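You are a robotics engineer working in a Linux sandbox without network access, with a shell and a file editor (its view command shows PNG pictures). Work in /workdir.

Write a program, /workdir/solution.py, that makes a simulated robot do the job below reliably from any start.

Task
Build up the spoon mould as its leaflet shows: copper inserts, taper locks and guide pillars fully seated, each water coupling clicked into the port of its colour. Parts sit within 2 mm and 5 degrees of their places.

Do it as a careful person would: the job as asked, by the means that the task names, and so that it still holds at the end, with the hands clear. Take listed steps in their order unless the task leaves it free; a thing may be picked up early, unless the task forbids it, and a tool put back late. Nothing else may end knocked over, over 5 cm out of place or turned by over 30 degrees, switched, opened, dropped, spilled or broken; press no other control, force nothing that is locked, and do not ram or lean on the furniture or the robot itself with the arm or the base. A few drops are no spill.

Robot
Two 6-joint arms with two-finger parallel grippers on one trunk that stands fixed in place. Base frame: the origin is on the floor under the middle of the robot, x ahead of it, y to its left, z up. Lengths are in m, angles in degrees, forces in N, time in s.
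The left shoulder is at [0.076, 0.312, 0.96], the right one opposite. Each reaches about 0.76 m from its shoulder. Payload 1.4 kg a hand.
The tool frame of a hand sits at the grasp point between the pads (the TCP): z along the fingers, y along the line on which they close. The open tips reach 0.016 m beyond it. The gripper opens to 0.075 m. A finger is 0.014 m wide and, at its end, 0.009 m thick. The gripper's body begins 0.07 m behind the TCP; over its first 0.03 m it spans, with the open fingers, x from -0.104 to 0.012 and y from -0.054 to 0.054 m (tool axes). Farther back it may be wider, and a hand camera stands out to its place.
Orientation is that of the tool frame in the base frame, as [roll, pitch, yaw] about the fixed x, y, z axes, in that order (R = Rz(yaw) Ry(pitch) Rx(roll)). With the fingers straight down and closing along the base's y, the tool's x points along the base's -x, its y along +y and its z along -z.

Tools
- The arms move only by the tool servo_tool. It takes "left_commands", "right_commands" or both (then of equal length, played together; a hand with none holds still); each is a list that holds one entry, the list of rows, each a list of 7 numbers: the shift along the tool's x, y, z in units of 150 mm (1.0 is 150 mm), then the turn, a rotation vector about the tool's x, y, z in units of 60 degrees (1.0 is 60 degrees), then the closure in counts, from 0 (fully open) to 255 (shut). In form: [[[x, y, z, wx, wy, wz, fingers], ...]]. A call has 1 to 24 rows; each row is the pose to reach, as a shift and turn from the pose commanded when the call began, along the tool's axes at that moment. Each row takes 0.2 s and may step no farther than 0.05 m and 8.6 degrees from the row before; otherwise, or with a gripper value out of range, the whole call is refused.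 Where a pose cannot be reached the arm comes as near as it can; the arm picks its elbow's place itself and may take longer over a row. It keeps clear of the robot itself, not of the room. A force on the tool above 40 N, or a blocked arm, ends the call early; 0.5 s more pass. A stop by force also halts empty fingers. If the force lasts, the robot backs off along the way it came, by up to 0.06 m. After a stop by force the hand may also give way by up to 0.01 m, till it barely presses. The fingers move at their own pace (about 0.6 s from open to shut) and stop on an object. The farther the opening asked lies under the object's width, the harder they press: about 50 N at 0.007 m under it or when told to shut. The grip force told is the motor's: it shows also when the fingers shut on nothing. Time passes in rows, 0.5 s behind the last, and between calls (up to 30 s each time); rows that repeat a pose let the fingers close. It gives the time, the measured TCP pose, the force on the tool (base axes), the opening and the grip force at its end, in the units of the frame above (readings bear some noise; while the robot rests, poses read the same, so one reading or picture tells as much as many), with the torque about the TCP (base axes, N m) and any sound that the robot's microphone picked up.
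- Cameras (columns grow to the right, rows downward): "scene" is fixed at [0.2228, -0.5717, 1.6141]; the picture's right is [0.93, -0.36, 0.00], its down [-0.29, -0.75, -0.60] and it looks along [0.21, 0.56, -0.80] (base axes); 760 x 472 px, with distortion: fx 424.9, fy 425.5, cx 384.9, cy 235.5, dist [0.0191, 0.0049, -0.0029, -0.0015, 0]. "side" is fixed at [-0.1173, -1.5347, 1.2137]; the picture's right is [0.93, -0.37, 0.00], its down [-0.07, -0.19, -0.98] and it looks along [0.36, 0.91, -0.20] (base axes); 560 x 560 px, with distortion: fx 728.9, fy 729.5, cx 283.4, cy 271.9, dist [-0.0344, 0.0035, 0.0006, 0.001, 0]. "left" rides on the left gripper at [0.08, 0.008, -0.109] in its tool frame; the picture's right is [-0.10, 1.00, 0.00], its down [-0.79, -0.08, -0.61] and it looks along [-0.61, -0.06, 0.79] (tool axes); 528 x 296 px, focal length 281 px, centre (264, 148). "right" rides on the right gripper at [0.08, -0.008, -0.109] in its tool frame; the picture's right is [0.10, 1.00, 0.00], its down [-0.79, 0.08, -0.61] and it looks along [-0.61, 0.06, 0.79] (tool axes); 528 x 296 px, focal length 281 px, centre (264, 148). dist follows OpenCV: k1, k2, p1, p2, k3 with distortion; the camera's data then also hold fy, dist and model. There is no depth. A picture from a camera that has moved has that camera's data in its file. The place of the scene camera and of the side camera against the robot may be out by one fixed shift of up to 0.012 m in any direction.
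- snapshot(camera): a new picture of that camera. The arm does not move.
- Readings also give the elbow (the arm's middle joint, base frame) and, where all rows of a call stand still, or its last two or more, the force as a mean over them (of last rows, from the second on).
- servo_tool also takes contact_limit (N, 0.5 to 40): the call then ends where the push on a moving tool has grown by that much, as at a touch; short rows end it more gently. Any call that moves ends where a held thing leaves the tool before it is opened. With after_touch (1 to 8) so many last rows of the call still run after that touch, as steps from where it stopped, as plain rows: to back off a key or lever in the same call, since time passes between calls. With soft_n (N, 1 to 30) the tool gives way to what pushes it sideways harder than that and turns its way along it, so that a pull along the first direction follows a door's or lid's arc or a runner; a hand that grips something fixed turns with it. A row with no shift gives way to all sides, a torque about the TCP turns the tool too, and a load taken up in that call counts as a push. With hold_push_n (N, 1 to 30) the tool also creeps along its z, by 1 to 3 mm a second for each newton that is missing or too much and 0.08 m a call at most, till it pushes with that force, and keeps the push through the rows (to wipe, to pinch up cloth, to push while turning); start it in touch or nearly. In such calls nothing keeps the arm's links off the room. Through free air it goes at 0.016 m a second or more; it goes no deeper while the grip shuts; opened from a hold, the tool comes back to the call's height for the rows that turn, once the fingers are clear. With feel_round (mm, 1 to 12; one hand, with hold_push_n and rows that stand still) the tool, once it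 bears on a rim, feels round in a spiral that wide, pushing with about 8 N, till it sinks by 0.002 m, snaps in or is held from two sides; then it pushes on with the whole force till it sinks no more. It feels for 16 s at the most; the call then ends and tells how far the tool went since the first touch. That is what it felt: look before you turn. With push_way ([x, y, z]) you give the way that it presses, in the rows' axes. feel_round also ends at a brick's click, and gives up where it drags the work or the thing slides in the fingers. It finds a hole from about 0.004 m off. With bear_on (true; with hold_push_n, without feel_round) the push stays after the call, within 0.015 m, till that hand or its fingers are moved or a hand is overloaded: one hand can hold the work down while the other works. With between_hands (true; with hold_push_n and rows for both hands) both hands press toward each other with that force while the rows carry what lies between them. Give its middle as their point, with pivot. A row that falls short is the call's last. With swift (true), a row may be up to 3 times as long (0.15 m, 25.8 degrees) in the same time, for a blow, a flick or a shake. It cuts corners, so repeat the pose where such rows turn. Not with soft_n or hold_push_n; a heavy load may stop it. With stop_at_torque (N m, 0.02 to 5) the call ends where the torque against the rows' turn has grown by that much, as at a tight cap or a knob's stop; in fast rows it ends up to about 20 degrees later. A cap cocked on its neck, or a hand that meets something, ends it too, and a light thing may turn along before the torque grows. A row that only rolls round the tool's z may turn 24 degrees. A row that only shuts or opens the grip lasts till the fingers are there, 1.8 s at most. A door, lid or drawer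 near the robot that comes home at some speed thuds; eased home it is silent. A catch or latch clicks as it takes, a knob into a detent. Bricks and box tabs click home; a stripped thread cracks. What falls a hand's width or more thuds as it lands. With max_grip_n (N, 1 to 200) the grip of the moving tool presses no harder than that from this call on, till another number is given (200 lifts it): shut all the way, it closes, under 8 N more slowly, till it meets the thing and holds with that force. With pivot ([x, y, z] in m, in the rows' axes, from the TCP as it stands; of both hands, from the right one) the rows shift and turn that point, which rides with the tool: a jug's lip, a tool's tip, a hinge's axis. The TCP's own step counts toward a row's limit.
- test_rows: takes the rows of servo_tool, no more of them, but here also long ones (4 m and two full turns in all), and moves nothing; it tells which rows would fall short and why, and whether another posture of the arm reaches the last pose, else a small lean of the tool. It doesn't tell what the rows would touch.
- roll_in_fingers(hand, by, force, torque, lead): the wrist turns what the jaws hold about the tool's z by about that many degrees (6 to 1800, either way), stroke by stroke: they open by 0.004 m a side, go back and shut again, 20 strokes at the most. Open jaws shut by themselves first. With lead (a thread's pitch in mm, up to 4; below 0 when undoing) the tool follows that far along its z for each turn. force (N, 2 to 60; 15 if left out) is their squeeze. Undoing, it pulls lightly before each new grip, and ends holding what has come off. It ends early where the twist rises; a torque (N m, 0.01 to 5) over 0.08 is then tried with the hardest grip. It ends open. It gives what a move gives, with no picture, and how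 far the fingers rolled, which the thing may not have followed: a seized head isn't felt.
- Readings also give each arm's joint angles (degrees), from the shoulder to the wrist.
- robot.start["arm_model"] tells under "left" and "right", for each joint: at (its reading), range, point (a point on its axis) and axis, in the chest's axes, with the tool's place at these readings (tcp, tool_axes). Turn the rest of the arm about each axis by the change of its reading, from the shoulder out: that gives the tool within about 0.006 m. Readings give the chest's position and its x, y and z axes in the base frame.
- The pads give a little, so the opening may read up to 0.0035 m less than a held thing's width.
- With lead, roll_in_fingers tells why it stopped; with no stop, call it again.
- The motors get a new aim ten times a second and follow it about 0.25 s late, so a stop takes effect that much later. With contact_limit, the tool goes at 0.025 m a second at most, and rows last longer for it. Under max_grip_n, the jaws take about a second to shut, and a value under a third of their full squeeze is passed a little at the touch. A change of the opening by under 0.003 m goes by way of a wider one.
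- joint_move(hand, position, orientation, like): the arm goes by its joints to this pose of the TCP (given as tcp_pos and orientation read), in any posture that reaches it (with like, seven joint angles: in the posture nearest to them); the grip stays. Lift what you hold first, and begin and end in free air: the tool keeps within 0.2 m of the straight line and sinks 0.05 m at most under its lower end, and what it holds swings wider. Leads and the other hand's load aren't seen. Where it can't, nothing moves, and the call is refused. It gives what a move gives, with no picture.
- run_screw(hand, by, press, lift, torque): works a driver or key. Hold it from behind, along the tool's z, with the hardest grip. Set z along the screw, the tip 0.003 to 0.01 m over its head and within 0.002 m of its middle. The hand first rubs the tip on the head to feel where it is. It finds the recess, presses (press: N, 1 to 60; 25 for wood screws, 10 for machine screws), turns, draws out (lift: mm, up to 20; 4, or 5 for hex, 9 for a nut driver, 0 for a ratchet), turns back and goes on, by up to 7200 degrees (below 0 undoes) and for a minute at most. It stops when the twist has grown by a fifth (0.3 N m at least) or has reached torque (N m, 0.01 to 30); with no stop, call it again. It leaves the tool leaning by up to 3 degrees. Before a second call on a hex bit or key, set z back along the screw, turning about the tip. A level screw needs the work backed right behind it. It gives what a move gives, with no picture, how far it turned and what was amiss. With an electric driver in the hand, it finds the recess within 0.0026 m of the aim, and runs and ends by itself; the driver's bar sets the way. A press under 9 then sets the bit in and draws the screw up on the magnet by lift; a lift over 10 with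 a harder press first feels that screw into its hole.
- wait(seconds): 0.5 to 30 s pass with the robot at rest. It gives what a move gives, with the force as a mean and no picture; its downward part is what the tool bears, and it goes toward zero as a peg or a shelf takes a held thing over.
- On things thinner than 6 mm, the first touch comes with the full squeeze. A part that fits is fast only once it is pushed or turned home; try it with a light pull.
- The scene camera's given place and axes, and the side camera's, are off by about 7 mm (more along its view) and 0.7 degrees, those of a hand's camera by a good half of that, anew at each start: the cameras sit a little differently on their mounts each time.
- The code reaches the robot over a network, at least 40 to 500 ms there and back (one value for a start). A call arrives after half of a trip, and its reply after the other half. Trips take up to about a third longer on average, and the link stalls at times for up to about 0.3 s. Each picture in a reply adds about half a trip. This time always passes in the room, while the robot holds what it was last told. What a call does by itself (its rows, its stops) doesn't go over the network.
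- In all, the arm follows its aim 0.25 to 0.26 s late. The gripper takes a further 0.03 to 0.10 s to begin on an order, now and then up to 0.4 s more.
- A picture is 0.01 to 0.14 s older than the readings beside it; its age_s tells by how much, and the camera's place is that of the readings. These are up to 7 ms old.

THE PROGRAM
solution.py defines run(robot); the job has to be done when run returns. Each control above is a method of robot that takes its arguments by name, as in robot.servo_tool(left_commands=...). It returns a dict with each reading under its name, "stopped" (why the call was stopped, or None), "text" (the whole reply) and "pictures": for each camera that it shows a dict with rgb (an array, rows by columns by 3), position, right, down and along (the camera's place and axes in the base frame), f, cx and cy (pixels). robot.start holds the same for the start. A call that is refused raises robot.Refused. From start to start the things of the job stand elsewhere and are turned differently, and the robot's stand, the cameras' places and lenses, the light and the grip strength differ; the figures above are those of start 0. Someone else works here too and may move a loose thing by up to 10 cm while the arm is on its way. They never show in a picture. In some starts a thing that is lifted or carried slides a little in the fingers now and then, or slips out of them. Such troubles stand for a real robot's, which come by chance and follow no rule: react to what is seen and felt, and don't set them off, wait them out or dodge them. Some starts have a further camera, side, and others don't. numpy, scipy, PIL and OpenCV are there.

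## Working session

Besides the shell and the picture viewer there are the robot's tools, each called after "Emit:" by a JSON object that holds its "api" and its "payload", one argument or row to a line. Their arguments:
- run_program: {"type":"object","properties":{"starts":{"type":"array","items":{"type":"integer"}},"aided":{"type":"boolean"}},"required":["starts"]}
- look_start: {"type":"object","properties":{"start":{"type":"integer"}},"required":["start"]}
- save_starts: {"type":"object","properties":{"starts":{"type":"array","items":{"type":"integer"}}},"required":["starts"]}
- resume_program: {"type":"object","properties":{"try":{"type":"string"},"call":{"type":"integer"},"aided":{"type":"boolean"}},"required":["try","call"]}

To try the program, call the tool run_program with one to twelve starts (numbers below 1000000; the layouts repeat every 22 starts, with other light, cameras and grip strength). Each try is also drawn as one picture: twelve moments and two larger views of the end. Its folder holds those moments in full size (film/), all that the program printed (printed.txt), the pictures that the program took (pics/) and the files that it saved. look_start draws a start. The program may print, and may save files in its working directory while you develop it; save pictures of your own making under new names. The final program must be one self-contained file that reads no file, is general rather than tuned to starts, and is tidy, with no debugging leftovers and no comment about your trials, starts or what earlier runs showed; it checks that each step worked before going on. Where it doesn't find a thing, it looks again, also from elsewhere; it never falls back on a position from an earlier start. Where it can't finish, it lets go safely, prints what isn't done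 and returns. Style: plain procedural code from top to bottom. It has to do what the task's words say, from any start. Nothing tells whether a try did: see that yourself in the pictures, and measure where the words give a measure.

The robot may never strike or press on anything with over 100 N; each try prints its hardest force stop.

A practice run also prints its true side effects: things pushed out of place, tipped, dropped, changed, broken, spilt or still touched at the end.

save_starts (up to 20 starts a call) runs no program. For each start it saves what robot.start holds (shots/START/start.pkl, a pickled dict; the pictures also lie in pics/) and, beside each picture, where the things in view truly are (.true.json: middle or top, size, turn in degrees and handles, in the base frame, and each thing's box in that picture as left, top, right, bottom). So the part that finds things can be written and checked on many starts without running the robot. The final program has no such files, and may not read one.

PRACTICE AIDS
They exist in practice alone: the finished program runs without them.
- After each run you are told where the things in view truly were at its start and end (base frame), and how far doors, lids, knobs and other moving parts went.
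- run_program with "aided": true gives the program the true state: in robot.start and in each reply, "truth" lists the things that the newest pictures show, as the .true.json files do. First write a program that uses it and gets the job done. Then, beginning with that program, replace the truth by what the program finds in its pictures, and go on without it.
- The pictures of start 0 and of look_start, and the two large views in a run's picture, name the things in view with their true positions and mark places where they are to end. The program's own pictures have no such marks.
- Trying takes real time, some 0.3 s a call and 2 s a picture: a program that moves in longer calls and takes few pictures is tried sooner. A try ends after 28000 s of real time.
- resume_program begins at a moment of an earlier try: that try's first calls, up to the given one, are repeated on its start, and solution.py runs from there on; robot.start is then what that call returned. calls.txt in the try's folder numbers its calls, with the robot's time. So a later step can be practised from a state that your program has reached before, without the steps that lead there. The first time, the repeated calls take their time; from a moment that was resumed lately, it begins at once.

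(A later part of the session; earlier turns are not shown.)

```bash
cd /workdir; cat src/1_core.py src/2_move.py src/3_see.py
```

```text
"""Build up the spoon mould: inserts, taper locks, water couplings, guide pillars.

All planning is done in the mould's own frame: origin in the middle of the plate's top face,
x towards the leaflet, y towards the water ports, z up. Lengths are in metres unless a name
or comment says mm; joint angles are in degrees.
"""
import math
from types import SimpleNamespace as Record

import cv2
import numpy as np
from scipy.ndimage import map_coordinates
from scipy.optimize import least_squares
from scipy.spatial.transform import Rotation

MM = 0.001
PLATE_HEIGHT = 0.78
TABLE = -0.040
UP = np.array([0.0, 0.0, 1.0])

# What is known during one run: the robot, its arms, the parts and the places.
S = Record()


# ---------------------------------------------------------------- geometry

def turn(vector):
    return cv2.Rodrigues(np.asarray(vector, float))[0]


def turn_vector(R):
    return Rotation.from_matrix(R[:3, :3]).as_rotvec()


def rot_x(degrees):
    return turn([math.radians(degrees), 0, 0])


def rot_y(degrees):
    return turn([0, math.radians(degrees), 0])


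def rot_z(degrees):
    return turn([0, 0, math.radians(degrees)])


def frame(R=None, p=(0, 0, 0)):
    M = np.eye(4)
    if R is not None:
        M[:3, :3] = R
    M[:3, 3] = p
    return M


def inverse(M):
    return frame(M[:3, :3].T, -M[:3, :3].T @ M[:3, 3])


def apply(M, points):
    return np.asarray(points) @ M[:3, :3].T + M[:3, 3]


def apply_each(poses, points):
    return points @ poses[:, :3, :3].transpose(0, 2, 1) + poses[:, None, :3, 3]


def shifted(M, by):
    moved = M.copy()
    moved[..., :3, 3] += by
    return moved


def twist(x):
    return frame(turn(x[:3]), x[3:6])


def untwist(M):
    return np.r_[turn_vector(M), M[:3, 3]]


def length(v):
    return np.linalg.norm(v, axis=-1)


def bearing(v):
    return math.degrees(math.atan2(v[1], v[0]))


def lean(M):
    """Angle between a thing's own z axis and the vertical."""
    return math.degrees(math.acos(np.clip(M[2, 2], -1, 1)))


def hand_axes(heading, tilt):
    """Fingers closing level, leaning from straight down towards the heading by tilt."""
    return rot_z(heading) @ rot_y(-tilt) @ np.diag([-1.0, 1.0, -1.0])


# ---------------------------------------------------------------- arm model

UPPER_ARM, FOREARM, FOREARM_BEND = 0.264, math.hypot(0.245, 0.06), math.atan2(0.06, 0.245)
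WRIST_TO_TCP = np.array([0.044, 0.0, 0.1663])
JOINT_LOW = np.array([-140, -80, 22, -83, 10, -113])
JOINT_HIGH = np.array([165, 110, 165, 83, 170, 113])
CAMERA_MOUNT = frame(Rotation.from_matrix([[-0.0977, -0.7871, -0.6091], [0.9952, -0.0773, -0.0598],
                                           [0.0, -0.6120, 0.7909]]).as_matrix(), [0.0803, 0.0077, -0.1089])


def links(side, q):
    """Elbow, wrist and tool pose in the base frame for six joint angles."""
    R = rot_z(-side * q[0])
    shoulder = np.array([0.06, 0.3 * side, 0.96]) + R @ [0.02, 0, 0]
    R = R @ rot_y(q[1])
    elbow = shoulder + R @ [0, 0, UPPER_ARM]
    R = R @ rot_y(q[2] - 90)
    wrist = elbow + R @ [0.245, 0, 0.06]
    R = R @ rot_y(q[3])
    flange = wrist + R @ [0.074, 0, 0]
    R = R @ rot_z(side * (q[4] - 90)) @ rot_x(-side * q[5]) @ rot_y(90)
    return elbow, wrist, frame(R, flange + R @ WRIST_TO_TCP)


def forward(side, q):
    return links(side, q)[2]


def backward(side, M):
    """Joint angles for one or many tool poses in the base frame; NaN where a pose is out of reach."""
    x, y, z = np.moveaxis(M[..., :3, 3] - M[..., :3, :3] @ WRIST_TO_TCP - [0.06, 0.3 * side, 0.96], -1, 0)
    swing = np.arctan2(y, x)
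    c, s, up = np.cos(swing)[..., None], np.sin(swing)[..., None], M[..., 2, :3]
    ahead, aside = c * M[..., 0, :3] + s * M[..., 1, :3], c * M[..., 1, :3] - s * M[..., 0, :3]
    pitch, yaw = np.arctan2(-up[..., 2], ahead[..., 2]), np.arcsin(np.clip(aside[..., 2], -1, 1))
    out, rise = np.hypot(x, y) - 0.02 - 0.074 * np.cos(pitch), z + 0.074 * np.sin(pitch)
    cosine = (out ** 2 + rise ** 2 - UPPER_ARM ** 2 - FOREARM ** 2) / (2 * UPPER_ARM * FOREARM)
    bend = np.arccos(np.where(np.abs(cosine) <= 1, cosine, np.nan))
    q2 = np.arctan2(out, rise) - np.arctan2(FOREARM * np.sin(bend), UPPER_ARM + FOREARM * cosine)
    q3 = bend + FOREARM_BEND
    along = np.cos(pitch) * ahead[..., 0] - np.sin(pitch) * up[..., 0]
    across = np.sin(pitch) * ahead[..., 0] + np.cos(pitch) * up[..., 0]
    roll = np.arctan2(np.cos(yaw) * aside[..., 0] - np.sin(yaw) * along, -across)
    return np.degrees(np.stack([-side * swing, q2, q3, pitch - q2 - q3 + math.pi / 2, math.pi / 2 + side * yaw, -side * roll], -1))


def droop(q):
    """How far the joints give under the arm's own weight without the readings showing it."""
    upper, fore, hand = np.moveaxis(np.sin(np.radians(np.cumsum(q[..., 1:4], -1))), -1, 0)
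    none = np.zeros_like(upper)
    return np.stack([none, 0.56 * upper - 0.55 * fore + 0.12 * hand, 0.88 * fore + 0.1 * hand, 0.31 * hand, none, none], -1)


def shortfall(arm, q, undo=False):
    """Change of the joints by which an arm falls short of its readings as its elbow straightens, or the reverse.

    The readings are off by a shift that goes with the wrist's offsets, and a straight elbow cannot make that up.
    """
    swing, bend = np.radians(q[..., 0]), np.radians(q[..., 2]) - FOREARM_BEND
    shift = (0.0039 * arm.offset[3] + 0.0033) * np.cos(swing) + 0.0015 * arm.offset[4] * np.sin(swing)
    shift, slack = shift * np.sin(np.radians(q[..., 1]) + bend / 2) / (UPPER_ARM + FOREARM), 1 - np.cos(bend / 2)
    if undo:
        slack = (slack + np.sqrt(np.where(slack > np.abs(shift), slack ** 2 - shift ** 2, np.nan))) / 2
    else:
        slack = slack + np.minimum(shift ** 2 / (4 * slack + 1e-9), np.abs(shift))
    return np.degrees(2 * np.arccos(1 - slack) - bend)[..., None] * [0, -0.49, 1, -0.51, 0, 0]


def unfixed_pose(arm, q):
    q = q + arm.offset + droop(q + arm.offset)
    return arm.base @ forward(arm.side, q + shortfall(arm, q)) @ arm.wrist


def tool_pose(arm, q=None):
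    """Where the tool truly is, in the mould's frame, at the given or the last read joint angles."""
    return arm.fix @ unfixed_pose(arm, arm.q if q is None else q)


def true_joints(arm, M):
    """Joint readings that put the tool truly at one or many poses, and how far they are from their limits."""
    q = backward(arm.side, inverse(arm.fix @ arm.base) @ M @ inverse(arm.wrist))
    q = q + shortfall(arm, q, True)
    q = q - droop(q) - arm.offset
    return q, np.nan_to_num(np.minimum(q - JOINT_LOW, JOINT_HIGH - q), nan=-1.0)


def joints_for(arm, M):
    """Joint readings that put the tool truly at M, or None."""
    q, spare = true_joints(arm, M)
    return q if spare.min() > 0 else None


def point_rates(arm, q, point):
    """How a point of the tool moves per degree of each joint (3 by 6)."""
    here = apply(tool_pose(arm, q), point)
    return np.array([apply(tool_pose(arm, q + 0.01 * step), point) - here for step in np.eye(6)]).T / 0.01


def shoulder_of(arm):
    return apply(arm.base, [0.06, 0.3 * arm.side, 0.96])


def other_arm(arm):
    return S.arms[arm is S.arms[0]]


def new_arm(name, side):
    mirror = np.diag([1.0, side, 1.0, 1.0])
    mount = mirror @ CAMERA_MOUNT @ np.diag([side, 1.0, 1.0, 1.0])
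    return Record(name=name, side=side, mount=mount, base=None, offset=np.zeros(6), wrist=np.eye(4), fix=np.eye(4),
                  calibration=np.zeros(18), sights=[], reading=np.zeros(6), slack=np.zeros(6), q=None, aim=None,
                  closure=0, width=0.075, table=None, held=None,
                  drag={1: np.array([0.35, 1.6, 1.1, 1.0, 1.1, 1.0]), -1: np.array([0.35, 1.9, 1.1, 1.0, 1.1, 1.0])})


# ---------------------------------------------------------------- moving an arm

# The joints are springs with dry friction: an aim has to lie beyond the wanted angle by the
# joint's drag, and by the give under whatever load the hand bears.
STIFFNESS = np.array([80.0, 80.0, 80.0, 10.0, 10.0, 10.0])
PLAY = np.array([0.13, 0.11, 0.10, 0.08, 0.12, 0.0])
# How far the hand yields to each newton without the readings showing it.
SAG = 0.0005
# How far each joint draws back before it comes in again from one side.
BACK_OFF = np.array([0.6, 1.2, 0.8, 1.0, 1.0, 1.0])
# With the elbow straighter than this the arm is hard to steer, and friction reads as a large force.
EASY_ELBOW = 42


def read(reply):
    for arm in S.arms:
        R = Rotation.from_euler('xyz', reply[arm.name + '_orientation'], degrees=True).as_matrix()
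        q = backward(arm.side, frame(R, reply[arm.name + '_tcp_pos']))
        q = q if q[2] > 35 else np.delete(reply[arm.name + '_joint angles'], 2)
        arm.slack = np.clip(arm.slack + q - arm.reading, -PLAY, PLAY)
        arm.reading, arm.q, arm.width = q, q - arm.slack, reply[arm.name + '_gripper_width']
    return reply


def check_move(arm, reply, aim):
    """Take in the reply to a move. Raises if it was cut short, which leaves the arm's aim unknown."""
    read(reply)
    S.heard += ' '.join(line for line in reply['text'].splitlines() if line.startswith('heard'))
    S.log.append(('drive', arm.name, aim, arm.reading, reply[arm.name + '_ft_force'], reply['time_s'], reply['stopped'])); said(reply) #DEV
    arm.aim = None if reply['stopped'] or 'out of reach' in reply['text'] else aim
    if arm.aim is None:
        raise RuntimeError(f'the {arm.name} arm was stopped: ' + (reply['stopped'] or 'out of reach'))
    if arm.held is not None and not holding(arm):
        raise RuntimeError(f'the part has left the {arm.name} hand')


def joint_move(arm, q):
    """Go to joint angles by the robot's own joint move, which also puts the aim at a known place."""
    M = forward(arm.side, q)
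    angles = Rotation.from_matrix(M[:3, :3]).as_euler('xyz', degrees=True)
    reply = S.robot.joint_move(hand=arm.name, position=M[:3, 3].tolist(), orientation=angles.tolist(),
                               like=np.insert(q, 2, 0).tolist())
    check_move(arm, reply, q)


def drive(arm, aims):
    """Play a list of joint aims, a row each or more where the step is long."""
    steps, last = [], arm.aim
    for aim in aims:
        for count in range(1, 200):
            part = [last + (aim - last) * i / count for i in range(count + 1)]
            poses = [forward(arm.side, q) for q in part]
            moves = np.array([untwist(inverse(a) @ b) for a, b in zip(poses, poses[1:])])
            if length(moves[:, 3:]).max() < 0.048 and length(moves[:, :3]).max() < math.radians(8.3):
                break
        steps += part[1:]
        last = aim
    for first in range(0, len(steps), 24):
        batch = steps[first:first + 24]
        back = inverse(forward(arm.side, arm.aim))
        moves = [untwist(back @ forward(arm.side, q)) for q in batch]
        rows = [(m[3:] / 0.15).tolist() + (m[:3] / math.radians(60)).tolist() + [arm.closure] for m in moves]
        check_move(arm, S.robot.servo_tool(**{arm.name + '_commands': [rows]}), batch[-1])


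def holding(arm):
    return arm.held is not None and arm.width > 0.55 * arm.held.width


def give(arm, q, push=0.0, point=(0, 0, 0)):
    """Extra joint aim that carries the held part and pushes a point of the tool down by push newtons."""
    torque = -push * point_rates(arm, q, point)[2] if push else np.zeros(6)
    if arm.held is not None:
        torque = torque + arm.held.shape.weight * point_rates(arm, q, arm.held.in_hand[:3, 3])[2]
    return np.degrees(np.degrees(torque) / STIFFNESS)


def most_push(arm, q, point):
    """The hardest push down that keeps the aim so near to the tool that the robot does not take it for blocked."""
    return 10 * 0.12 / length(point_rates(arm, q, (0, 0, 0)) @ (give(arm, q, 10, point) - give(arm, q)))


def drag(arm, way):
    return (arm.drag[1] * (1 + way) - arm.drag[-1] * (1 - way)) / 2


def follow(arm, path, learning=0.3):
    """Move through joint angles, leading each joint by its drag, and learn the drag from where it ends."""
    aims, last, way, run = [], arm.q, np.zeros(6), np.zeros(6)
    for q in path:
        step = q - last
        moves = np.abs(step) > 0.12
        run = np.where(moves & (np.sign(step) != way), 0, run) + np.abs(step) * moves
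        way = np.where(moves, np.sign(step), way)
        last = np.where(moves, q, last)
        aims.append(last + drag(arm, way) + give(arm, q))
    drive(arm, aims + aims[-1:])
    arm.slack = np.where(run > 0.5, way * PLAY, arm.slack)
    arm.q = arm.reading - arm.slack
    short = (last - arm.q) * way
    S.log.append(('follow', arm.name, last, aims[-1], arm.q, way, run, arm.held and arm.held.shape.weight)) #DEV
    for sign in (1, -1):
        learn = (way == sign) & (run > 1.0) & (np.abs(short) < 1.5)
        arm.drag[sign] = np.clip(arm.drag[sign] + learning * short * learn, 0.1, 3.0)


def joint_line(start, end, step=7.0):
    count = max(1, math.ceil(np.abs(end - start).max() / step))
    return [start + (end - start) * i / count for i in range(1, count + 1)]


def reach_near(arm, M):
    """Joint angles for a pose, with the hand leaning a little otherwise if that is what it takes; or None."""
    for extra in (0, 1, 2, 4, 7, 10, 14, 19, 25, -5, -10, -20):
        q = joints_for(arm, M @ frame(rot_y(-extra)))
        if q is not None:
            return q
    return None


def reach(arm, M):
    q = reach_near(arm, M)
    if q is None:
        raise RuntimeError(f'a pose is out of the {arm.name} arm\'s reach')
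    return q


def straight(arm, start, end, step=0.012):
    """Joint angles along a straight way between two tool poses."""
    move = untwist(inverse(start) @ end)
    count = max(1, math.ceil(max(length(move[3:]) / step, length(move[:3]) / 0.08)))
    return [reach(arm, start @ twist(move * i / count)) for i in range(1, count + 1)]


def closure_for(width):
    return int(np.clip(round(255 * (1 - width / 0.075)), 0, 255))


def set_grip(arm, width):
    arm.closure = closure_for(width)
    drive(arm, [arm.aim])


def creep_down(arm, point, height):
    """Let the shoulder lower a point of the tool to a height that it has stopped just short of."""
    for _ in range(3):
        high = apply(tool_pose(arm), point)[2] - height
        if 0.0012 < high < 0.015:
            drive(arm, [arm.aim - [0, min(high, 0.006) / point_rates(arm, arm.q, point)[2, 1], 0, 0, 0, 0]] * 2)


def settle(arm, point, target):
    """Aim a point of the tool with the two light wrist joints, so that the shoulder alone lowers it onto the target.

    Returns the joint angles at the target. Each try backs off and comes in from the same side.
    """
    bias, tries = np.zeros(6), np.zeros(6)
    side = np.r_[0, 0, 0, np.sign(point_rates(arm, arm.q, point)[2, 3:5]), 0]
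    for tolerance in np.r_[np.linspace(0.6, 1.3, 10) * MM, math.inf]:
        q = arm.q.copy()
        for _ in range(2):
            rates = point_rates(arm, q, point)
            q[[1, 3, 4]] += np.linalg.solve(rates[:, [1, 3, 4]], target - apply(tool_pose(arm, q), point))
        miss = rates * np.where(side != 0, q - arm.q, 0)
        S.log.append(('settle', arm.name, length(miss.sum(1)) / MM)); S.settles.append(round(float(length(miss.sum(1)) / MM), 1)) #DEV
        if length(miss.sum(1)) < tolerance:
            return q
        moves = length(miss.T) > tolerance / 2
        above = np.where(moves, q, arm.q)
        follow(arm, [above + moves * (bias + share * side) for share in (1.0, 1.3, 0.6, 0)], learning=0)
        tries += moves
        bias += moves * (above - arm.q) / (tries + 0.3)


# ---------------------------------------------------------------- pictures and edge fitting

# Corners of one finger in the tool's frame with the grip shut (mm), and the edges that show against the room.
FINGER = np.array([[7, 0, 16], [7, 2.6, 16], [-7, 0, 16], [7, 7.3, -10.6], [7, 22.5, -47], [-42, 1.4, -27.3],
                   [7, 24, -72], [7, 2, -72], [-78, 2, -72]], float)
FINGER_EDGES = [(1, 3, 10, -1), (3, 4, 12, -1), (0, 2, 4, 1), (2, 5, 14, 1), (0, 1, 1, -1)]


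def make_view(picture):
    rgb = picture['rgb']
    focal = np.array([picture['f'], picture.get('fy', picture['f'])])
    centre = np.array([picture['cx'], picture['cy']]) - 0.5
    if picture.get('dist') is not None:
        K = np.array([[focal[0], 0, centre[0]], [0, focal[1], centre[1]], [0, 0, 1]])
        rgb = cv2.undistort(rgb, K, np.array(picture['dist'], float))
    axes = Rotation.from_matrix(np.array([picture['right'], picture['down'], picture['along']]).T).as_matrix()
    free = np.zeros(rgb.shape[:2], np.uint8)
    free[3:-3, 3:-3] = 1
    image = cv2.GaussianBlur(np.sqrt(rgb.astype(np.float32) * 255), (0, 0), 0.6)
    return Record(rgb=rgb, image=image, ridges=edge_field(image, 0.8, 1.3), free=free, focal=focal, centre=centre,
                  pose=frame(axes, picture['position']))


def edge_field(image, before, after):
    """Edge direction (as a doubled angle) weighted by a saturating edge strength."""
    smooth = cv2.GaussianBlur(image, (0, 0), before)
    gx, gy = cv2.Sobel(smooth, -1, 1, 0) / 8, cv2.Sobel(smooth, -1, 0, 1) / 8
    a, b = (gx * gx - gy * gy).sum(2), 2 * (gx * gy).sum(2)
    return cv2.GaussianBlur(np.dstack([a, b]) / (np.hypot(a, b) + 25)[..., None], (0, 0), after)


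def project(view, points):
    local = apply(inverse(view.pose), points)
    return local[..., :2] / np.maximum(local[..., 2:], 0.005) * view.focal + view.centre


def sample(image, pixels):
    """Values of an image at pixel places of any shape; zero outside."""
    flat = pixels.reshape(-1, 2).astype(np.float32)
    padded = np.pad(flat, ((0, 1024 - len(flat) % 1024), (0, 0))).reshape(-1, 1024, 2)
    values = cv2.remap(image, padded, None, cv2.INTER_LINEAR)
    return values.reshape(-1, *image.shape[2:])[:len(flat)].reshape(*pixels.shape[:-1], *image.shape[2:])


def cover(view, points, margin=4):
    """Take the picture of a convex body out of what a view may use."""
    hull = cv2.convexHull(np.clip(project(view, points), -4000, 4000).round().astype(np.int32))
    cv2.fillConvexPoly(view.free, hull, 0)
    cv2.polylines(view.free, [hull], True, 0, 2 * margin)


def corners(low, high):
    return np.array([[x, y, z] for x in (low[0], high[0]) for y in (low[1], high[1]) for z in (low[2], high[2])], float)


def cover_fingers(view, margin):
    half = view.width / MM / 2
    bar = corners((-10, half - 36, -100), (9, half + 24, -64)) * [1, view.arm.side, 1]
    finger = FINGER + [0, half, 0]
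    for body in (finger[[0, 1, 2, 3, 5]], finger[[0, 3, 4, 5, 6, 7, 8]]):
        for mirror in (1, -1):
            cover(view, apply(view.pose @ inverse(view.arm.mount), body * [1, mirror, 1] * MM), margin)
    for body in (bar, corners((-30, -50, -95), (8, 50, -73))):
        cover(view, apply(view.pose @ inverse(view.arm.mount), body * MM), margin)


def hand_view(arm, margin=4):
    view = make_view(S.robot.snapshot(camera=arm.name)['pictures'][arm.name])
    view.arm, view.q, view.width, view.pose = arm, arm.q, arm.width, tool_pose(arm) @ arm.mount
    if margin:
        cover_fingers(view, margin)
    keep(view) #DEV
    return view


def line(a, b, count, sign=0):
    """Edge points as rows of place (mm), direction and sign: 1 if it is brighter on the right of the way."""
    a, b = np.array(a, float), np.array(b, float)
    along = 0.06 + 0.88 * (np.arange(count) + 0.5) / count
    return np.c_[a + (b - a) * along[:, None], np.tile((b - a) / length(b - a), (count, 1)), np.full(count, sign)]


def loop(points, z, spacing, sign=0):
    pairs = zip(points, np.roll(points, -1, 0))
    return np.vstack([line([*a, z], [*b, z], max(2, round(math.dist(a, b) / spacing)), sign) for a, b in pairs])


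def oblong(low, high, z, spacing, sign=0):
    return loop(np.array([low[:2], (high[0], low[1]), high[:2], (low[0], high[1])]), z, spacing, sign)


def ring(centre, radius, count, sign=0):
    a = np.arange(count) * 2 * math.pi / count
    spokes = np.c_[np.cos(a), np.sin(a), 0 * a]
    return np.c_[centre + radius * spokes, np.cross(UP, spokes), np.full(count, sign)]


def hidden_by(boxes, points, eye):
    """Which points lie behind any of these boxes, seen from the eye."""
    way = eye - points + 1e-9
    hidden = np.zeros(points.shape[:-1], bool)
    for low, high in boxes:
        a, b = (np.array(low) - points) / way, (np.array(high) - points) / way
        hidden |= np.maximum(np.minimum(a, b).max(-1), 0) < np.minimum(np.maximum(a, b).min(-1), 1)
    return hidden


def edge_pixels(view, outline, pose):
    """A thing's edge points in space and in the picture, with their normals there and their signs."""
    edges = outline(apply(inverse(pose), view.pose[:3, 3]) / MM)
    points = apply(pose, edges[:, :3] * MM)
    pixels = project(view, points)
    way = project(view, points + 1e-4 * edges[:, 3:6] @ pose[:3, :3].T) - pixels
    way /= length(way)[:, None] + 1e-12
    return points, pixels, np.c_[-way[:, 1], way[:, 0]], edges[:, 6]


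def match_edges(view, pixels, normals, signs, reach):
    """Distance along each normal to the likeliest edge within reach, and how far to trust it."""
    steps = np.arange(-reach - 1, reach + 1.01, 0.5)
    rays = pixels[:, None] + normals[:, None] * steps[:, None]
    across = (normals[:, ::-1] * [1, -1])[:, None]
    profile = sum(sample(view.image, rays + across * k) for k in (-1, 0, 1)) / 3
    change = profile[:, 2:] - profile[:, :-2]
    size, steps = length(change), steps[2:-2]
    peak = (size[:, 1:-1] >= size[:, 2:]) & (size[:, 1:-1] > size[:, :-2])
    peak &= (change.sum(2)[:, 1:-1] * signs[:, None] >= 0) & (sample(view.free, rays[:, 2:-2]) > 0)
    merit = peak * np.sqrt(size[:, 1:-1]) * np.exp(-0.5 * (steps / reach) ** 2)
    best, each = merit.argmax(1), np.arange(len(pixels))
    before, top, after = size[each, best], size[each, best + 1], size[each, best + 2]
    distance = steps[best] + 0.25 * np.clip((before - after) / np.minimum(before - 2 * top + after, -1e-6), -1, 1)
    return distance, (merit.max(1) > 0) * np.clip((top - 2) / 6, 0, 1)


def fit(views, outline, pose, axes, spread, reaches=(5, 4, 3, 2, 2)):
    """Move a thing till its edges lie on those in the views.

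    It turns about and shifts along `axes`; spread says how far it is expected to (3 angles, 3 lengths).
    """
    prior = np.diag(1 / np.r_[np.radians(spread[:3]), spread[3:]] ** 2)
    start, total = inverse(axes) @ pose, np.zeros(6)
    for reach in reaches:
        rates, gaps, trust, worth = [], [], [], []
        for view in views:
            points, pixels, normals, signs = edge_pixels(view, outline, pose)
            gap, weight = match_edges(view, pixels, normals, signs, reach)
            local = apply(inverse(view.pose), points)
            depth = np.maximum(local[:, 2:], 0.005)
            slope = normals * view.focal / depth
            slope = np.c_[slope, -(slope * local[:, :2] / depth).sum(1)] @ view.pose[:3, :3].T @ axes[:3, :3]
            shown = sample(view.free, pixels) > 0
            rates.append(np.c_[np.cross(apply(inverse(axes), points) - total[3:], slope), slope][shown])
            gaps.append(gap[shown])
            trust.append(weight[shown])
            worth.append(weight[shown] / (1 + shown.sum() / 40))
        (rates, gaps, trust, worth), step = map(np.concatenate, (rates, gaps, trust, worth)), np.zeros(6)
        for _ in range(6):
            weight = worth / (1 + ((gaps - rates @ step) / (reach / 2.5)) ** 2) ** 2 / 0.6 ** 2
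            information = rates.T @ (rates * weight[:, None])
            step = np.linalg.solve(information + prior, rates.T @ (weight * gaps) - prior @ total)
        total = total + step
        pose = axes @ twist(total) @ start
    share = (trust * (np.abs(gaps) < 1.0)).sum() / max(len(gaps), 1)
    return Record(pose=pose, share=share, count=len(gaps), information=information, moved=total)


def edge_scores(view, outline, pose, moves):
    """For each of many rigid moves of a thing: the summed edge support, and the number of points in view."""
    points, _, normals, _ = edge_pixels(view, outline, pose)
    pixels = project(view, apply_each(moves, points))
    doubled = np.c_[normals[:, 0] ** 2 - normals[:, 1] ** 2, 2 * normals[:, 0] * normals[:, 1]]
    shown = sample(view.free, pixels)
    return ((sample(view.ridges, pixels) * doubled).sum(2) * shown).sum(1), shown.sum(1)


def move_grid(axes, *ranges):
    """Rigid moves on a grid of three turns (degrees) about and three shifts along these axes."""
    grid = np.stack(np.meshgrid(*ranges, indexing='ij'), -1).reshape(-1, 6)
    moves = np.tile(np.eye(4), (len(grid), 1, 1))
    moves[:, :3, :3] = Rotation.from_rotvec(grid[:, :3], degrees=True).as_matrix()
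    moves[:, :3, 3] = grid[:, 3:]
    return axes @ moves @ inverse(axes)


def span(limit, step):
    return np.arange(-round(limit / step), round(limit / step) + 1) * step


def search(views, outline, pose, moves, axes, spread, tries=4):
    """Fit from the best supported of the moves; return the fit that explains most edges."""
    score = sum(edge_scores(view, outline, pose, moves)[0] for view in views)
    probe = np.vstack([edge_pixels(views[0], outline, pose)[0][::9], axes[:3, 3] + 0.1 * axes[:3, 2]])
    pixels = project(views[0], apply_each(moves, probe))
    fits = []
    for _ in range(tries):
        best = score.argmax()
        fits.append(fit(views, outline, moves[best] @ pose, moves[best] @ axes, spread, (6, 4, 3, 2, 2)))
        score[np.median(length(pixels - pixels[best]), axis=1) < 4] = -1e9
    return max(fits, key=lambda found: found.share * found.count)
```

```bash
cd /workdir; cat src/9_work.py
```

```text
# ---------------------------------------------------------------- taking and seating a part

def see_held(arm, views):
    """Fits of the held part: as it sat in the fingers, and as it sits if it has slid."""
    part, hand = arm.held, tool_pose(arm)
    axes, pose = hand @ frame(p=GRIP_POINT), hand @ part.in_hand
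    outline = open_outline(part.shape, pose, [block(np.eye(4), *box) for box in (PLATE, MANIFOLD)])
    moves = move_grid(axes, 0, 0, 0, span(0.002, 0.002), 0, span(0.002, 0.002))
    steady = search(views, outline, pose, moves, axes, [0.4, 0.4 * len(views) ** 2, 0.4, 0.0015, 0.001, 0.0015], 2)
    moves = move_grid(axes, 0, span(36, 4), 0, span(0.018, 0.002), 0, span(0.018, 0.002))
    slid = search(views, outline, pose, moves, axes, [1, 3, 1, 0.003, 0.001, 0.003], 3)
    note('   held', *[x for f in (steady, slid) for x in (round(f.share, 2), f.count, untwist(inverse(axes) @ f.pose @ inverse(pose) @ axes) * np.repeat([57.3, 1000], 3))]); mark(views, part, steady.pose) #DEV
    steady.slid, slid.slid = False, True
    return slid if slid.share > steady.share + 0.15 and slid.count > 0.6 * steady.count else steady


def see_loose(part, views):
    """Correct a resting part's pose by new views of it. False if it is not there."""
    axes, outline = frame(p=apply(part.pose, heart(part.kind))), open_outline(part.shape, part.pose, scenery(part))
    tip, turns = 2 if part.fallen else 0.1, span(8, 4) if part.kind == 'insert' or part.fallen else 0
    spread = [tip, tip, 2, 0.0015, 0.0015, 0.0007 if views[0].placed else 0.0015]
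    steady = fit(views, outline, part.pose, axes, spread, (6, 4, 3, 2, 2))
    moved = search(views, outline, part.pose, move_grid(axes, 0, 0, turns, span(0.006, 0.002), span(0.006, 0.002), 0), axes, spread, 3)
    found = moved if moved.share > max(0.7, steady.share + 0.15) and moved.count > 30 else steady
    shown = colours_at(views, apply(found.pose, part.shape.points * [0.7, 0.7, 1]), scenery(part))
    colour = (shown == COLOURS[part.kind][0]).sum() / max((shown != UNSEEN).sum(), 1)
    note('   loose', round(steady.share, 2), round(moved.share, 2), found.count, round(colour, 2), (found.pose - part.pose)[:3, 3] / MM, [bool(v.placed) for v in views]); mark(views, part, found.pose) #DEV
    plain = COLOURS[part.kind][0] == STEEL or not colours_at(views, apply(found.pose, heart(part.kind))[None], scenery(part)).any()
    there = found.share > 0.55 and found.count > 15 and (colour > 0.1 or plain and found.share > 0.65 - 0.1 * (part.kind not in COUPLINGS))
    part.pose = found.pose if there else part.pose
    return there


def see_in_place(part, place, views):
    """How far a part stands above its seat, or None if it is not seen in its place."""
    depth, seat = SEAT_DEPTH[part.kind], seat_pose(place)
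    whole = open_outline(part.shape, seat, scenery(part))
    moves = move_grid(seat, 0, 0, 0, 0, 0, np.arange(-0.001, depth + 0.003, 0.001))
    tip = 1.5 if part.kind == 'insert' else 0.3
    found = search(views, lambda eye: whole(eye)[whole(eye)[:, 2] > depth / MM - 0.1], seat, moves, seat, [tip, tip, 0.3, 0.0003, 0.0003, 0.003], 3)
    rise = (apply(found.pose, part.shape.points) - apply(seat, part.shape.points))[:, 2].mean()
    note('   in place', round(found.share, 2), found.count, 'rise', round(rise / MM, 1), 'lean', round(lean(found.pose), 1), (found.pose - seat)[:2, 3] / MM, [bool(v.placed) for v in views]); mark(views, part, found.pose) #DEV
    if found.share < 0.6 or found.count < 15 or length((found.pose - seat)[:2, 3]) > 0.003:
        return None
    part.pose, part.fallen = found.pose, False
    return rise


def grip_pose(move):
    return skewed(move.part.pose @ move.hold, move.skew)


def opening_for(move):
    """How wide the fingers come to a part: with as much room to it as to what stands beside it."""
    hand, things, least = grip_pose(move), scenery(move.part), move.width + length(move.skew) / 4000
    widths = np.minimum(least + np.arange(0.020, 0.005, -0.002), 0.075)
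    return max(widths, key=lambda width: min((width - least) / 2, clearance(apply(hand, fingers_at(width)), things, floor=-1)))


def standoff(arm, hand, part):
    """A pose of the open hand straight above its grip, clear of the part and of its neighbours."""
    points, things = hand_points(0.075 * (1 - arm.closure / 255)), scenery(part)
    least = max(0.035, apply(part.pose, part.shape.points)[:, 2].max() - apply(hand, fingers_at(0))[:, 2].min() + 0.012)
    for height in least + np.arange(4) * 0.01:
        above = shifted(hand, UP * height)
        if clearance(apply(above, points), things) > 0.01 or joints_for(arm, shifted(above, UP * 0.01)) is None:
            break
    return above


def close_in(arm, hand, above):
    """Line the open fingers up over a part, and sink them round it with every joint going on the way it came."""
    start, path = reach(arm, above), straight(arm, above, hand)
    sinking = np.sign(np.where(np.abs(path[-1] - start) > 0.2, path[-1] - start, start - arm.q) + 1e-9)
    way, bias = np.r_[sinking[0], 1, sinking[2:]], np.zeros(6)
    back, rates = BACK_OFF + np.abs(path[0] - start) * 0.8, point_rates(arm, start, GRIP_POINT)
    for tolerance in np.linspace(1.2, 3, 5) * MM:
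        follow(arm, [start + bias - way * back * share for share in (0.7, 1, 0.6, 0.3, 0)], learning=0)
        miss = rates @ (arm.q - start)
        note('   lined', miss / MM, arm.q - start, way) #DEV
        if length(miss * [1, 1, 0.7]) < tolerance:
            break
        bias -= 0.8 * np.linalg.pinv(rates) @ miss
    lead = arm.aim - start + drag(arm, sinking) - drag(arm, way)
    drive(arm, [q + lead for q in path + path[-1:]])
    note('   sunk', (apply(tool_pose(arm), GRIP_POINT) - apply(hand, GRIP_POINT)) / MM, arm.q - path[-1]) #DEV
    creep_down(arm, GRIP_POINT, apply(hand, GRIP_POINT)[2])
    miss = apply(tool_pose(arm), GRIP_POINT) - apply(hand, GRIP_POINT)
    note('   at grip', miss / MM) #DEV
    if length(miss) > 0.005:
        raise RuntimeError('the fingers did not get to the part')


def take(move):
    """Grip a part. False if it is not where it was."""
    arm, part, planned = move.arm, move.part, move.part.pose
    arm.closure = closure_for(opening_for(move))
    travel(arm, standoff(arm, grip_pose(move), part))
    view = placed_view(arm, part)
    if not see_loose(part, [view]) and not part.confirmed:
        lose(part)
        return False
    change = apply(part.pose, heart(part.kind)) - apply(planned, heart(part.kind))
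    if not view.placed and length(change) < 0.007:
        arm.fix, part.pose = shifted(arm.fix, -change), shifted(part.pose, -change)
    elif length(change) > 0.004:
        return False
    hand, pads = grip_pose(move), frame(p=GRIP_POINT)
    part.takes, part.confirmed = part.takes + 1, False
    S.failures.append(hand)
    close_in(arm, hand, standoff(arm, hand, part))
    error = untwist(inverse(pads) @ inverse(tool_pose(arm)) @ hand @ pads)
    set_grip(arm, 0)
    note('   shut', arm.width) #DEV
    if not 0.6 * move.width < arm.width < move.width + 0.003 + length(move.skew) / 4000:
        raise RuntimeError('the fingers did not close on the part')
    S.failures.pop()
    part.in_hand = pads @ twist(error * [0, 1, 0, 1, 0, 1]) @ inverse(pads) @ inverse(move.hold)
    arm.held, part.width = part, arm.width
    return True


def rise(arm, height):
    follow(arm, upright_path(arm, arm.q, height) or [arm.q])


def hover(arm, hand, point, height):
    """Bring a point of the hand this far above where it is to go, last by the shoulder alone."""
    q = reach(arm, hand)
    lift = np.array([0, 1, 0, 0, 0, 0]) / point_rates(arm, q, point)[2, 1]
    high = tool_pose(arm, q + lift * (height + 0.03))
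    travel(arm, high)
    q = reach(arm, high)
    follow(arm, [q - lift * drop for drop in (0.012, 0.022, 0.03)])


def lower(arm, point, target):
    """Aim a point of the hand with the wrist, and let the shoulder lower it onto the target."""
    drop, start = settle(arm, point, target)[1] - arm.q[1], arm.q.copy()
    follow(arm, [start + [0, x, 0, 0, 0, 0] for x in (0.3 * drop, 0.6 * drop, drop, drop + 0.4, drop + 0.8)], learning=0)


def push(arm, hand, point, forces):
    """Go straight to a pose and push a point of the hand down with one force after another, stirring a little.

    Yields how far the point is still above where it should be.
    """
    path = straight(arm, tool_pose(arm), hand, 0.005)
    follow(arm, path, learning=0)
    base = arm.aim
    for force in forces:
        force = min(force, most_push(arm, path[-1], point))
        aim = base + give(arm, path[-1], force, point) - give(arm, path[-1])
        stir = [aim + [0, 0, 0, a, b, 0] for a, b in ((0, 2), (2, 0), (0, -2), (-2, 0), (0, 0), (0, 0))]
        drive(arm, [(arm.aim + aim) / 2] + stir)
        short = apply(tool_pose(arm), point) - apply(hand, point)
        note(f'   push {force}', short / MM, S.log[-1][4]) #DEV
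        yield short[2] + 0.0004 * force


def relax(arm):
    drive(arm, [(arm.aim + arm.q) / 2, arm.q])


def let_go(arm):
    """Open the fingers, draw back and return a view of the part."""
    part = arm.held
    relax(arm)
    arm.held, part.in_hand = None, None
    set_grip(arm, min(0.075, part.width + 0.011))
    follow(arm, straight(arm, tool_pose(arm), standoff(arm, tool_pose(arm), part)))
    return placed_view(arm, part)


def helper_view(arm, target):
    """A view of the held part from the side, by the other hand's camera."""
    helper, hand = other_arm(arm), tool_pose(arm)
    helper.closure = 0
    M = viewpoint(helper, target, 0.32, 30, heading=bearing(hand[:3, 2] - hand[:3, 0]) + arm.side * 75)
    if M is None:
        return []
    travel(helper, M)
    view = placed_view(helper)
    park(helper)
    return [view] if view.placed else []


def bring(move, helped):
    """Carry the part over its goal and see how it sits in the fingers. False if that calls for a new plan."""
    arm, part, planned = move.arm, move.part, move.part.in_hand
    hover(arm, move.goal @ inverse(planned), planned[:3, 3], 0.02 if part.kind == 'insert' else 0.015)
    views = [placed_view(arm)]
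    note('   hover', (part.pose - move.goal)[:3, 3] / MM, bool(views[0].placed), untwist(inverse(tool_pose(arm)) @ inverse(arm.fix) @ tool_pose(arm)) * np.repeat([57.3, 1000], 3)) #DEV
    found = see_held(arm, views)
    if helped or found.slid or found.share < 0.55:
        found = see_held(arm, views + helper_view(arm, move.goal[:3, 3] + UP * 0.02))
    part.doubts = part.doubts + 1 if found.share < 0.45 else 0
    if part.doubts:
        return part.doubts > 1
    part.pose, part.in_hand = found.pose, inverse(tool_pose(arm)) @ found.pose
    change = untwist(inverse(planned) @ part.in_hand)
    return length(change[:2]) < math.radians(3.5) and length(change[3:]) < 0.006


def set_down(move):
    """Put the held part on the table and let go."""
    arm, part = move.arm, move.part
    follow(arm, straight(arm, tool_pose(arm), shifted(move.goal, -UP * 0.003) @ inverse(part.in_hand), 0.005), learning=0)
    note('   down', (tool_pose(arm) @ part.in_hand - move.goal)[:3, 3] / MM, lean(tool_pose(arm) @ part.in_hand), lean(move.goal)) #DEV
    creep_down(arm, part.in_hand[:3, 3], move.goal[2, 3])
    note('   down', (tool_pose(arm) @ part.in_hand - move.goal)[:3, 3] / MM) #DEV
    move.goal[:2, 3] = (tool_pose(arm) @ part.in_hand)[:2, 3]
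    part.pose, part.fallen = move.goal, lean(move.goal) > 20
    part.takes -= 1
    if not see_loose(part, [let_go(arm)]):
        lose(part)


def free_depth(move):
    """How deep the hand can take the part into its place before it meets something."""
    part, things = move.part, scenery(move.part)
    for depth in np.arange(SEAT_DEPTH[part.kind], move.depth, -0.001):
        hand = shifted(move.goal, -UP * depth) @ inverse(part.in_hand)
        if clearance(apply(hand, fingers_at(part.width + 0.011)), things) > 0.001 and clearance(apply(hand, BODY_POINTS * MM), things) > 0.005:
            return depth
    return move.depth


def seat(move):
    """Put the held part into its place and let go. False if it missed the opening and is still in the fingers."""
    arm, part, place = move.arm, move.part, move.place
    foot, depth = part.in_hand[:3, 3], free_depth(move)
    aside = [(0, 0), (0, 0), (2, 0), (-2, 0), (0, 2), (0, -2)][place.misses % 6]
    S.settles = [] #DEV
    lower(arm, foot, (place.mouth + [*aside, 0]) * MM)
    note('   settle', S.settles, 'down', apply(tool_pose(arm), foot) / MM - place.mouth, 'lean', round(lean(tool_pose(arm) @ part.in_hand), 1), 'depth', round(depth / MM)) #DEV
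    first = min(depth, 0.008)
    S.heard = ''
    entered = any(short < max(first - 0.0035, 0.0015) for short in push(arm, shifted(move.goal, -UP * first) @ inverse(part.in_hand), foot, (2, 5, 9)))
    if not entered:
        place.misses += 1
        rise(arm, 0.03)
        return False
    if depth > first + 0.001:
        coupling = part.kind in COUPLINGS
        forces = (8, 13, 19, 26) if coupling else (3, 7)
        for short in push(arm, shifted(move.goal, -UP * depth) @ inverse(part.in_hand), foot, forces):
            if 'snap' in S.heard if coupling else short < 0.0015:
                break
    relax(arm)
    if depth > 0.004 and 'snap' not in S.heard:
        view = placed_view(arm)
        found = see_held(arm, [view])
        note('   inside', found.pose[:3, 3] / MM - place.mouth, bool(view.placed)) #DEV
        if view.placed and found.share > 0.55 and found.pose[2, 3] > move.goal[2, 3] - 0.001:
            place.misses += 1
            rise(arm, 0.03)
            return False
    part.pose = shifted(move.goal, -UP * depth)
    check_seat(part, place, let_go(arm))
    return True


def check_seat(part, place, view):
    """See whether a part is home, and press it home if it is not."""
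    coupling = part.kind in COUPLINGS
    for force in (10, 18, 28, 0):
        views = [view] if view and view.placed else []
        level = views and abs(bearing([length((view.pose - part.pose)[:2, 3]), view.pose[2, 3] - 0.02])) < 38
        height = see_in_place(part, place, views) if level else None
        for swing in (-20, 30):
            if height is None or height > 0.0012:
                views += look_at(place.mouth * MM + UP * 0.01, 0.2, 28, [swing], part)
                height = see_in_place(part, place, views) if views else None
        if height is None:
            lose(part)
            return
        silent = coupling and 'snap' not in S.heard
        if silent and force == 10:
            check_ends(part)
        if part.fallen:
            return
        if height < 0.0015 and not (silent and force):
            part.seated, place.part = True, part
            return
        view = press(part, force) if force else None


def press(part, force):
    """Press on a part's top with the shut fingertips. Returns a view of it afterwards, or None if it is out of reach."""
    top, field = apply(part.pose, UP * part.shape.height), distance_field(bodies(part), S.field)
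    tip = np.array([0.005, 0.0, 0.016])
    tilts, headings = (x.ravel() for x in np.meshgrid(range(0, 66, 5), range(0, 360, 15)))
    hands = np.array([frame(hand_axes(heading, tilt), top) @ frame(p=-tip) for tilt, heading in zip(tilts, headings)])
    costs = np.array([strain(arm, shifted(hands, -UP * 0.004), 0, field) + np.abs(tilts - 15) / 20 for arm in S.arms])
    if costs.min() == math.inf:
        return None
    arm, hand = S.arms[costs.min(1).argmin()], hands[costs.min(0).argmin()]
    arm.closure = 255
    hover(arm, hand, tip, 0.015)
    placed_view(arm, part)
    lower(arm, tip, top)
    list(push(arm, shifted(hand, -UP * 0.004), tip, (force / 2, force)))
    relax(arm)
    rise(arm, 0.02)
    arm.closure = closure_for(0.05)
    follow(arm, straight(arm, tool_pose(arm), standoff(arm, hand, part)))
    return placed_view(arm, part)


def recover():
    """After a stop or a slip: bring the aims back to the arms, open empty hands and lift them clear."""
    for arm in S.arms:
        if arm.aim is None:
            read(S.robot.wait(seconds=1))
        if arm.held is not None and not holding(arm):
            arm.held.pose = tool_pose(arm) @ arm.held.in_hand
            lose(arm.held)
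            arm.held = None
        if arm.aim is None:
            joint_move(arm, np.clip(arm.reading, JOINT_LOW, JOINT_HIGH))
        if arm.held is None and tool_pose(arm)[2, 3] < 0.1:
            set_grip(arm, min(0.075, arm.width + 0.012))
        if tool_pose(arm)[2, 3] < 0.1:
            rise(arm, 0.04)


def carry_out(move):
    arm, part = move.arm, move.part
    note('MOVE', part.kind, part.pose[:2, 3] / MM, '->', move.goal[:2, 3] / MM, arm.name, round(move.cost, 1), move.note) #DEV
    if (arm.held or take(move)) and bring(move, move.place is not None and move.place.misses > 0):
        seat(move) if move.place else set_down(move)


def held_parts():
    return [arm.held for arm in S.arms if arm.held]


def attempt(step, *arguments):
    """Do a step, after getting clear if the last one went wrong. Returns what it returns, or None if it goes wrong."""
    try:
        if S.trouble:
            recover()
        S.trouble = False
        return step(*arguments)
    except (RuntimeError, S.robot.Refused) as trouble:
        print('Trying again:', trouble)
        S.trouble = True
        return None


def recover_parts(place):
    """Find the parts that are lost; one that was last at the mouth of the place may have gone in."""
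    for part in lost_parts():
        if part.kind == place.kind and part.last_spot is not None and length((part.last_spot - place.mouth * MM)[:2]) < 0.02:
            part.pose = mouth_pose(place)
            check_seat(part, place, None)
    if any(not part.searches or part.kind == place.kind for part in lost_parts()):
        search_table([])


def work_on(place):
    """One step towards filling a place. True if it is filled or nothing is left to try."""
    if any(part.doubts == 1 for part in held_parts()):
        empty_hands()
    if not held_parts():
        recover_parts(place)
    move = None if place.part else choose_move(place)
    if move is not None:
        carry_out(move)
    return move is None or place.part is not None


def put_aside(part):
    """One step towards setting a part down on the free table. False if there is no way."""
    move = best_move(part, None, field_without(part), 2 if part.in_hand is not None else stops_for(part))
    if move.cost < math.inf:
        carry_out(move)
    return move.cost < math.inf


def empty_hands():
    """One step towards setting a held part down. True once the hands are empty."""
    for part in held_parts():
        put_aside(part)
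    return not held_parts()


def free_up(part):
    """One step towards getting a part out before the others shut it in. True if that needs no more."""
    if part.pose is None and not part.searches and not held_parts():
        search_table([])
    return part.pose is None or not (part.in_hand is not None or shut_in(part)) or not put_aside(part)


def repeat(step, times, *arguments):
    return any(attempt(step, *arguments) for _ in range(times))


def fill(place):
    repeat(work_on, 16, place)
    repeat(empty_hands, 4)


def inspect():
    """Look the mould over from both sides, and see to any part that is not home."""
    views = [view for y in (0.07, -0.07) for view in look_at(np.array([0, y, 0.01]), 0.26, 30, (-25, 25))]
    for place in [place for place in S.places if place.part]:
        part = place.part
        height = see_in_place(part, place, views)
        if height is None or height > 0.0015:
            part.seated, place.part, S.heard = False, None, 'snap'
            check_seat(part, place, None)
    return True


def clear_hands():
    for arm in S.arms:
        park(arm)
    return True


def begin(robot):
    S.robot, S.places, S.arms = robot, new_places(), [new_arm('left', 1), new_arm('right', -1)]
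    S.parts = [Record(kind=place.kind, shape=SHAPES[place.kind], pose=None, in_hand=None, width=0.0, fallen=False, seated=False,
                      takes=0, doubts=0, searches=0, confirmed=False, last_spot=None) for place in S.places]
    S.heard, S.trouble, S.failures, S.caution = '', False, [], 0.045
    S.leaflet = frame(rot_y(LEAFLET_LEAN), (0.125, -0.04, TABLE))
    S.log, S.views, S.settles, S.clock = [], [], [], 0 #DEV
    read(robot.start)


def get_ready():
    mould = locate_mould()
    if mould is None:
        return False
    S.base = inverse(frame(rot_z(bearing(mould[:3, 0])), [*mould[:2, 3], PLATE_HEIGHT]))
    for arm in S.arms:
        calibrate(arm)
        joint_move(arm, rest_joints(arm))
    views = survey(S.arms[0]) + survey(S.arms[1])
    S.leaflet = find_leaflet(views)
    S.field = distance_field(fixtures())
    note('leaflet', S.log[-1][1:], 'mould', mould[:3, 3], [len(a.sights) for a in S.arms]) #DEV
    surveyed() #DEV
    attempt(search_table, views)
    S.caution = 0.03
    return True


def run(robot):
    begin(robot)
    if not get_ready():
        print('Not done: the mould was not found.')
        return
    for part in S.parts:
        repeat(free_up, 5, part)
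        repeat(empty_hands, 4)
    for _ in range(2):
        for place in S.places:
            if place.part is None:
                fill(place)
        repeat(inspect, 2)
        if all(place.part for place in S.places):
            break
    repeat(clear_hands, 3)
    empty = [place.kind for place in S.places if place.part is None]
    print('Not done: ' + ', '.join(empty) if empty else 'The mould is built up.')
```

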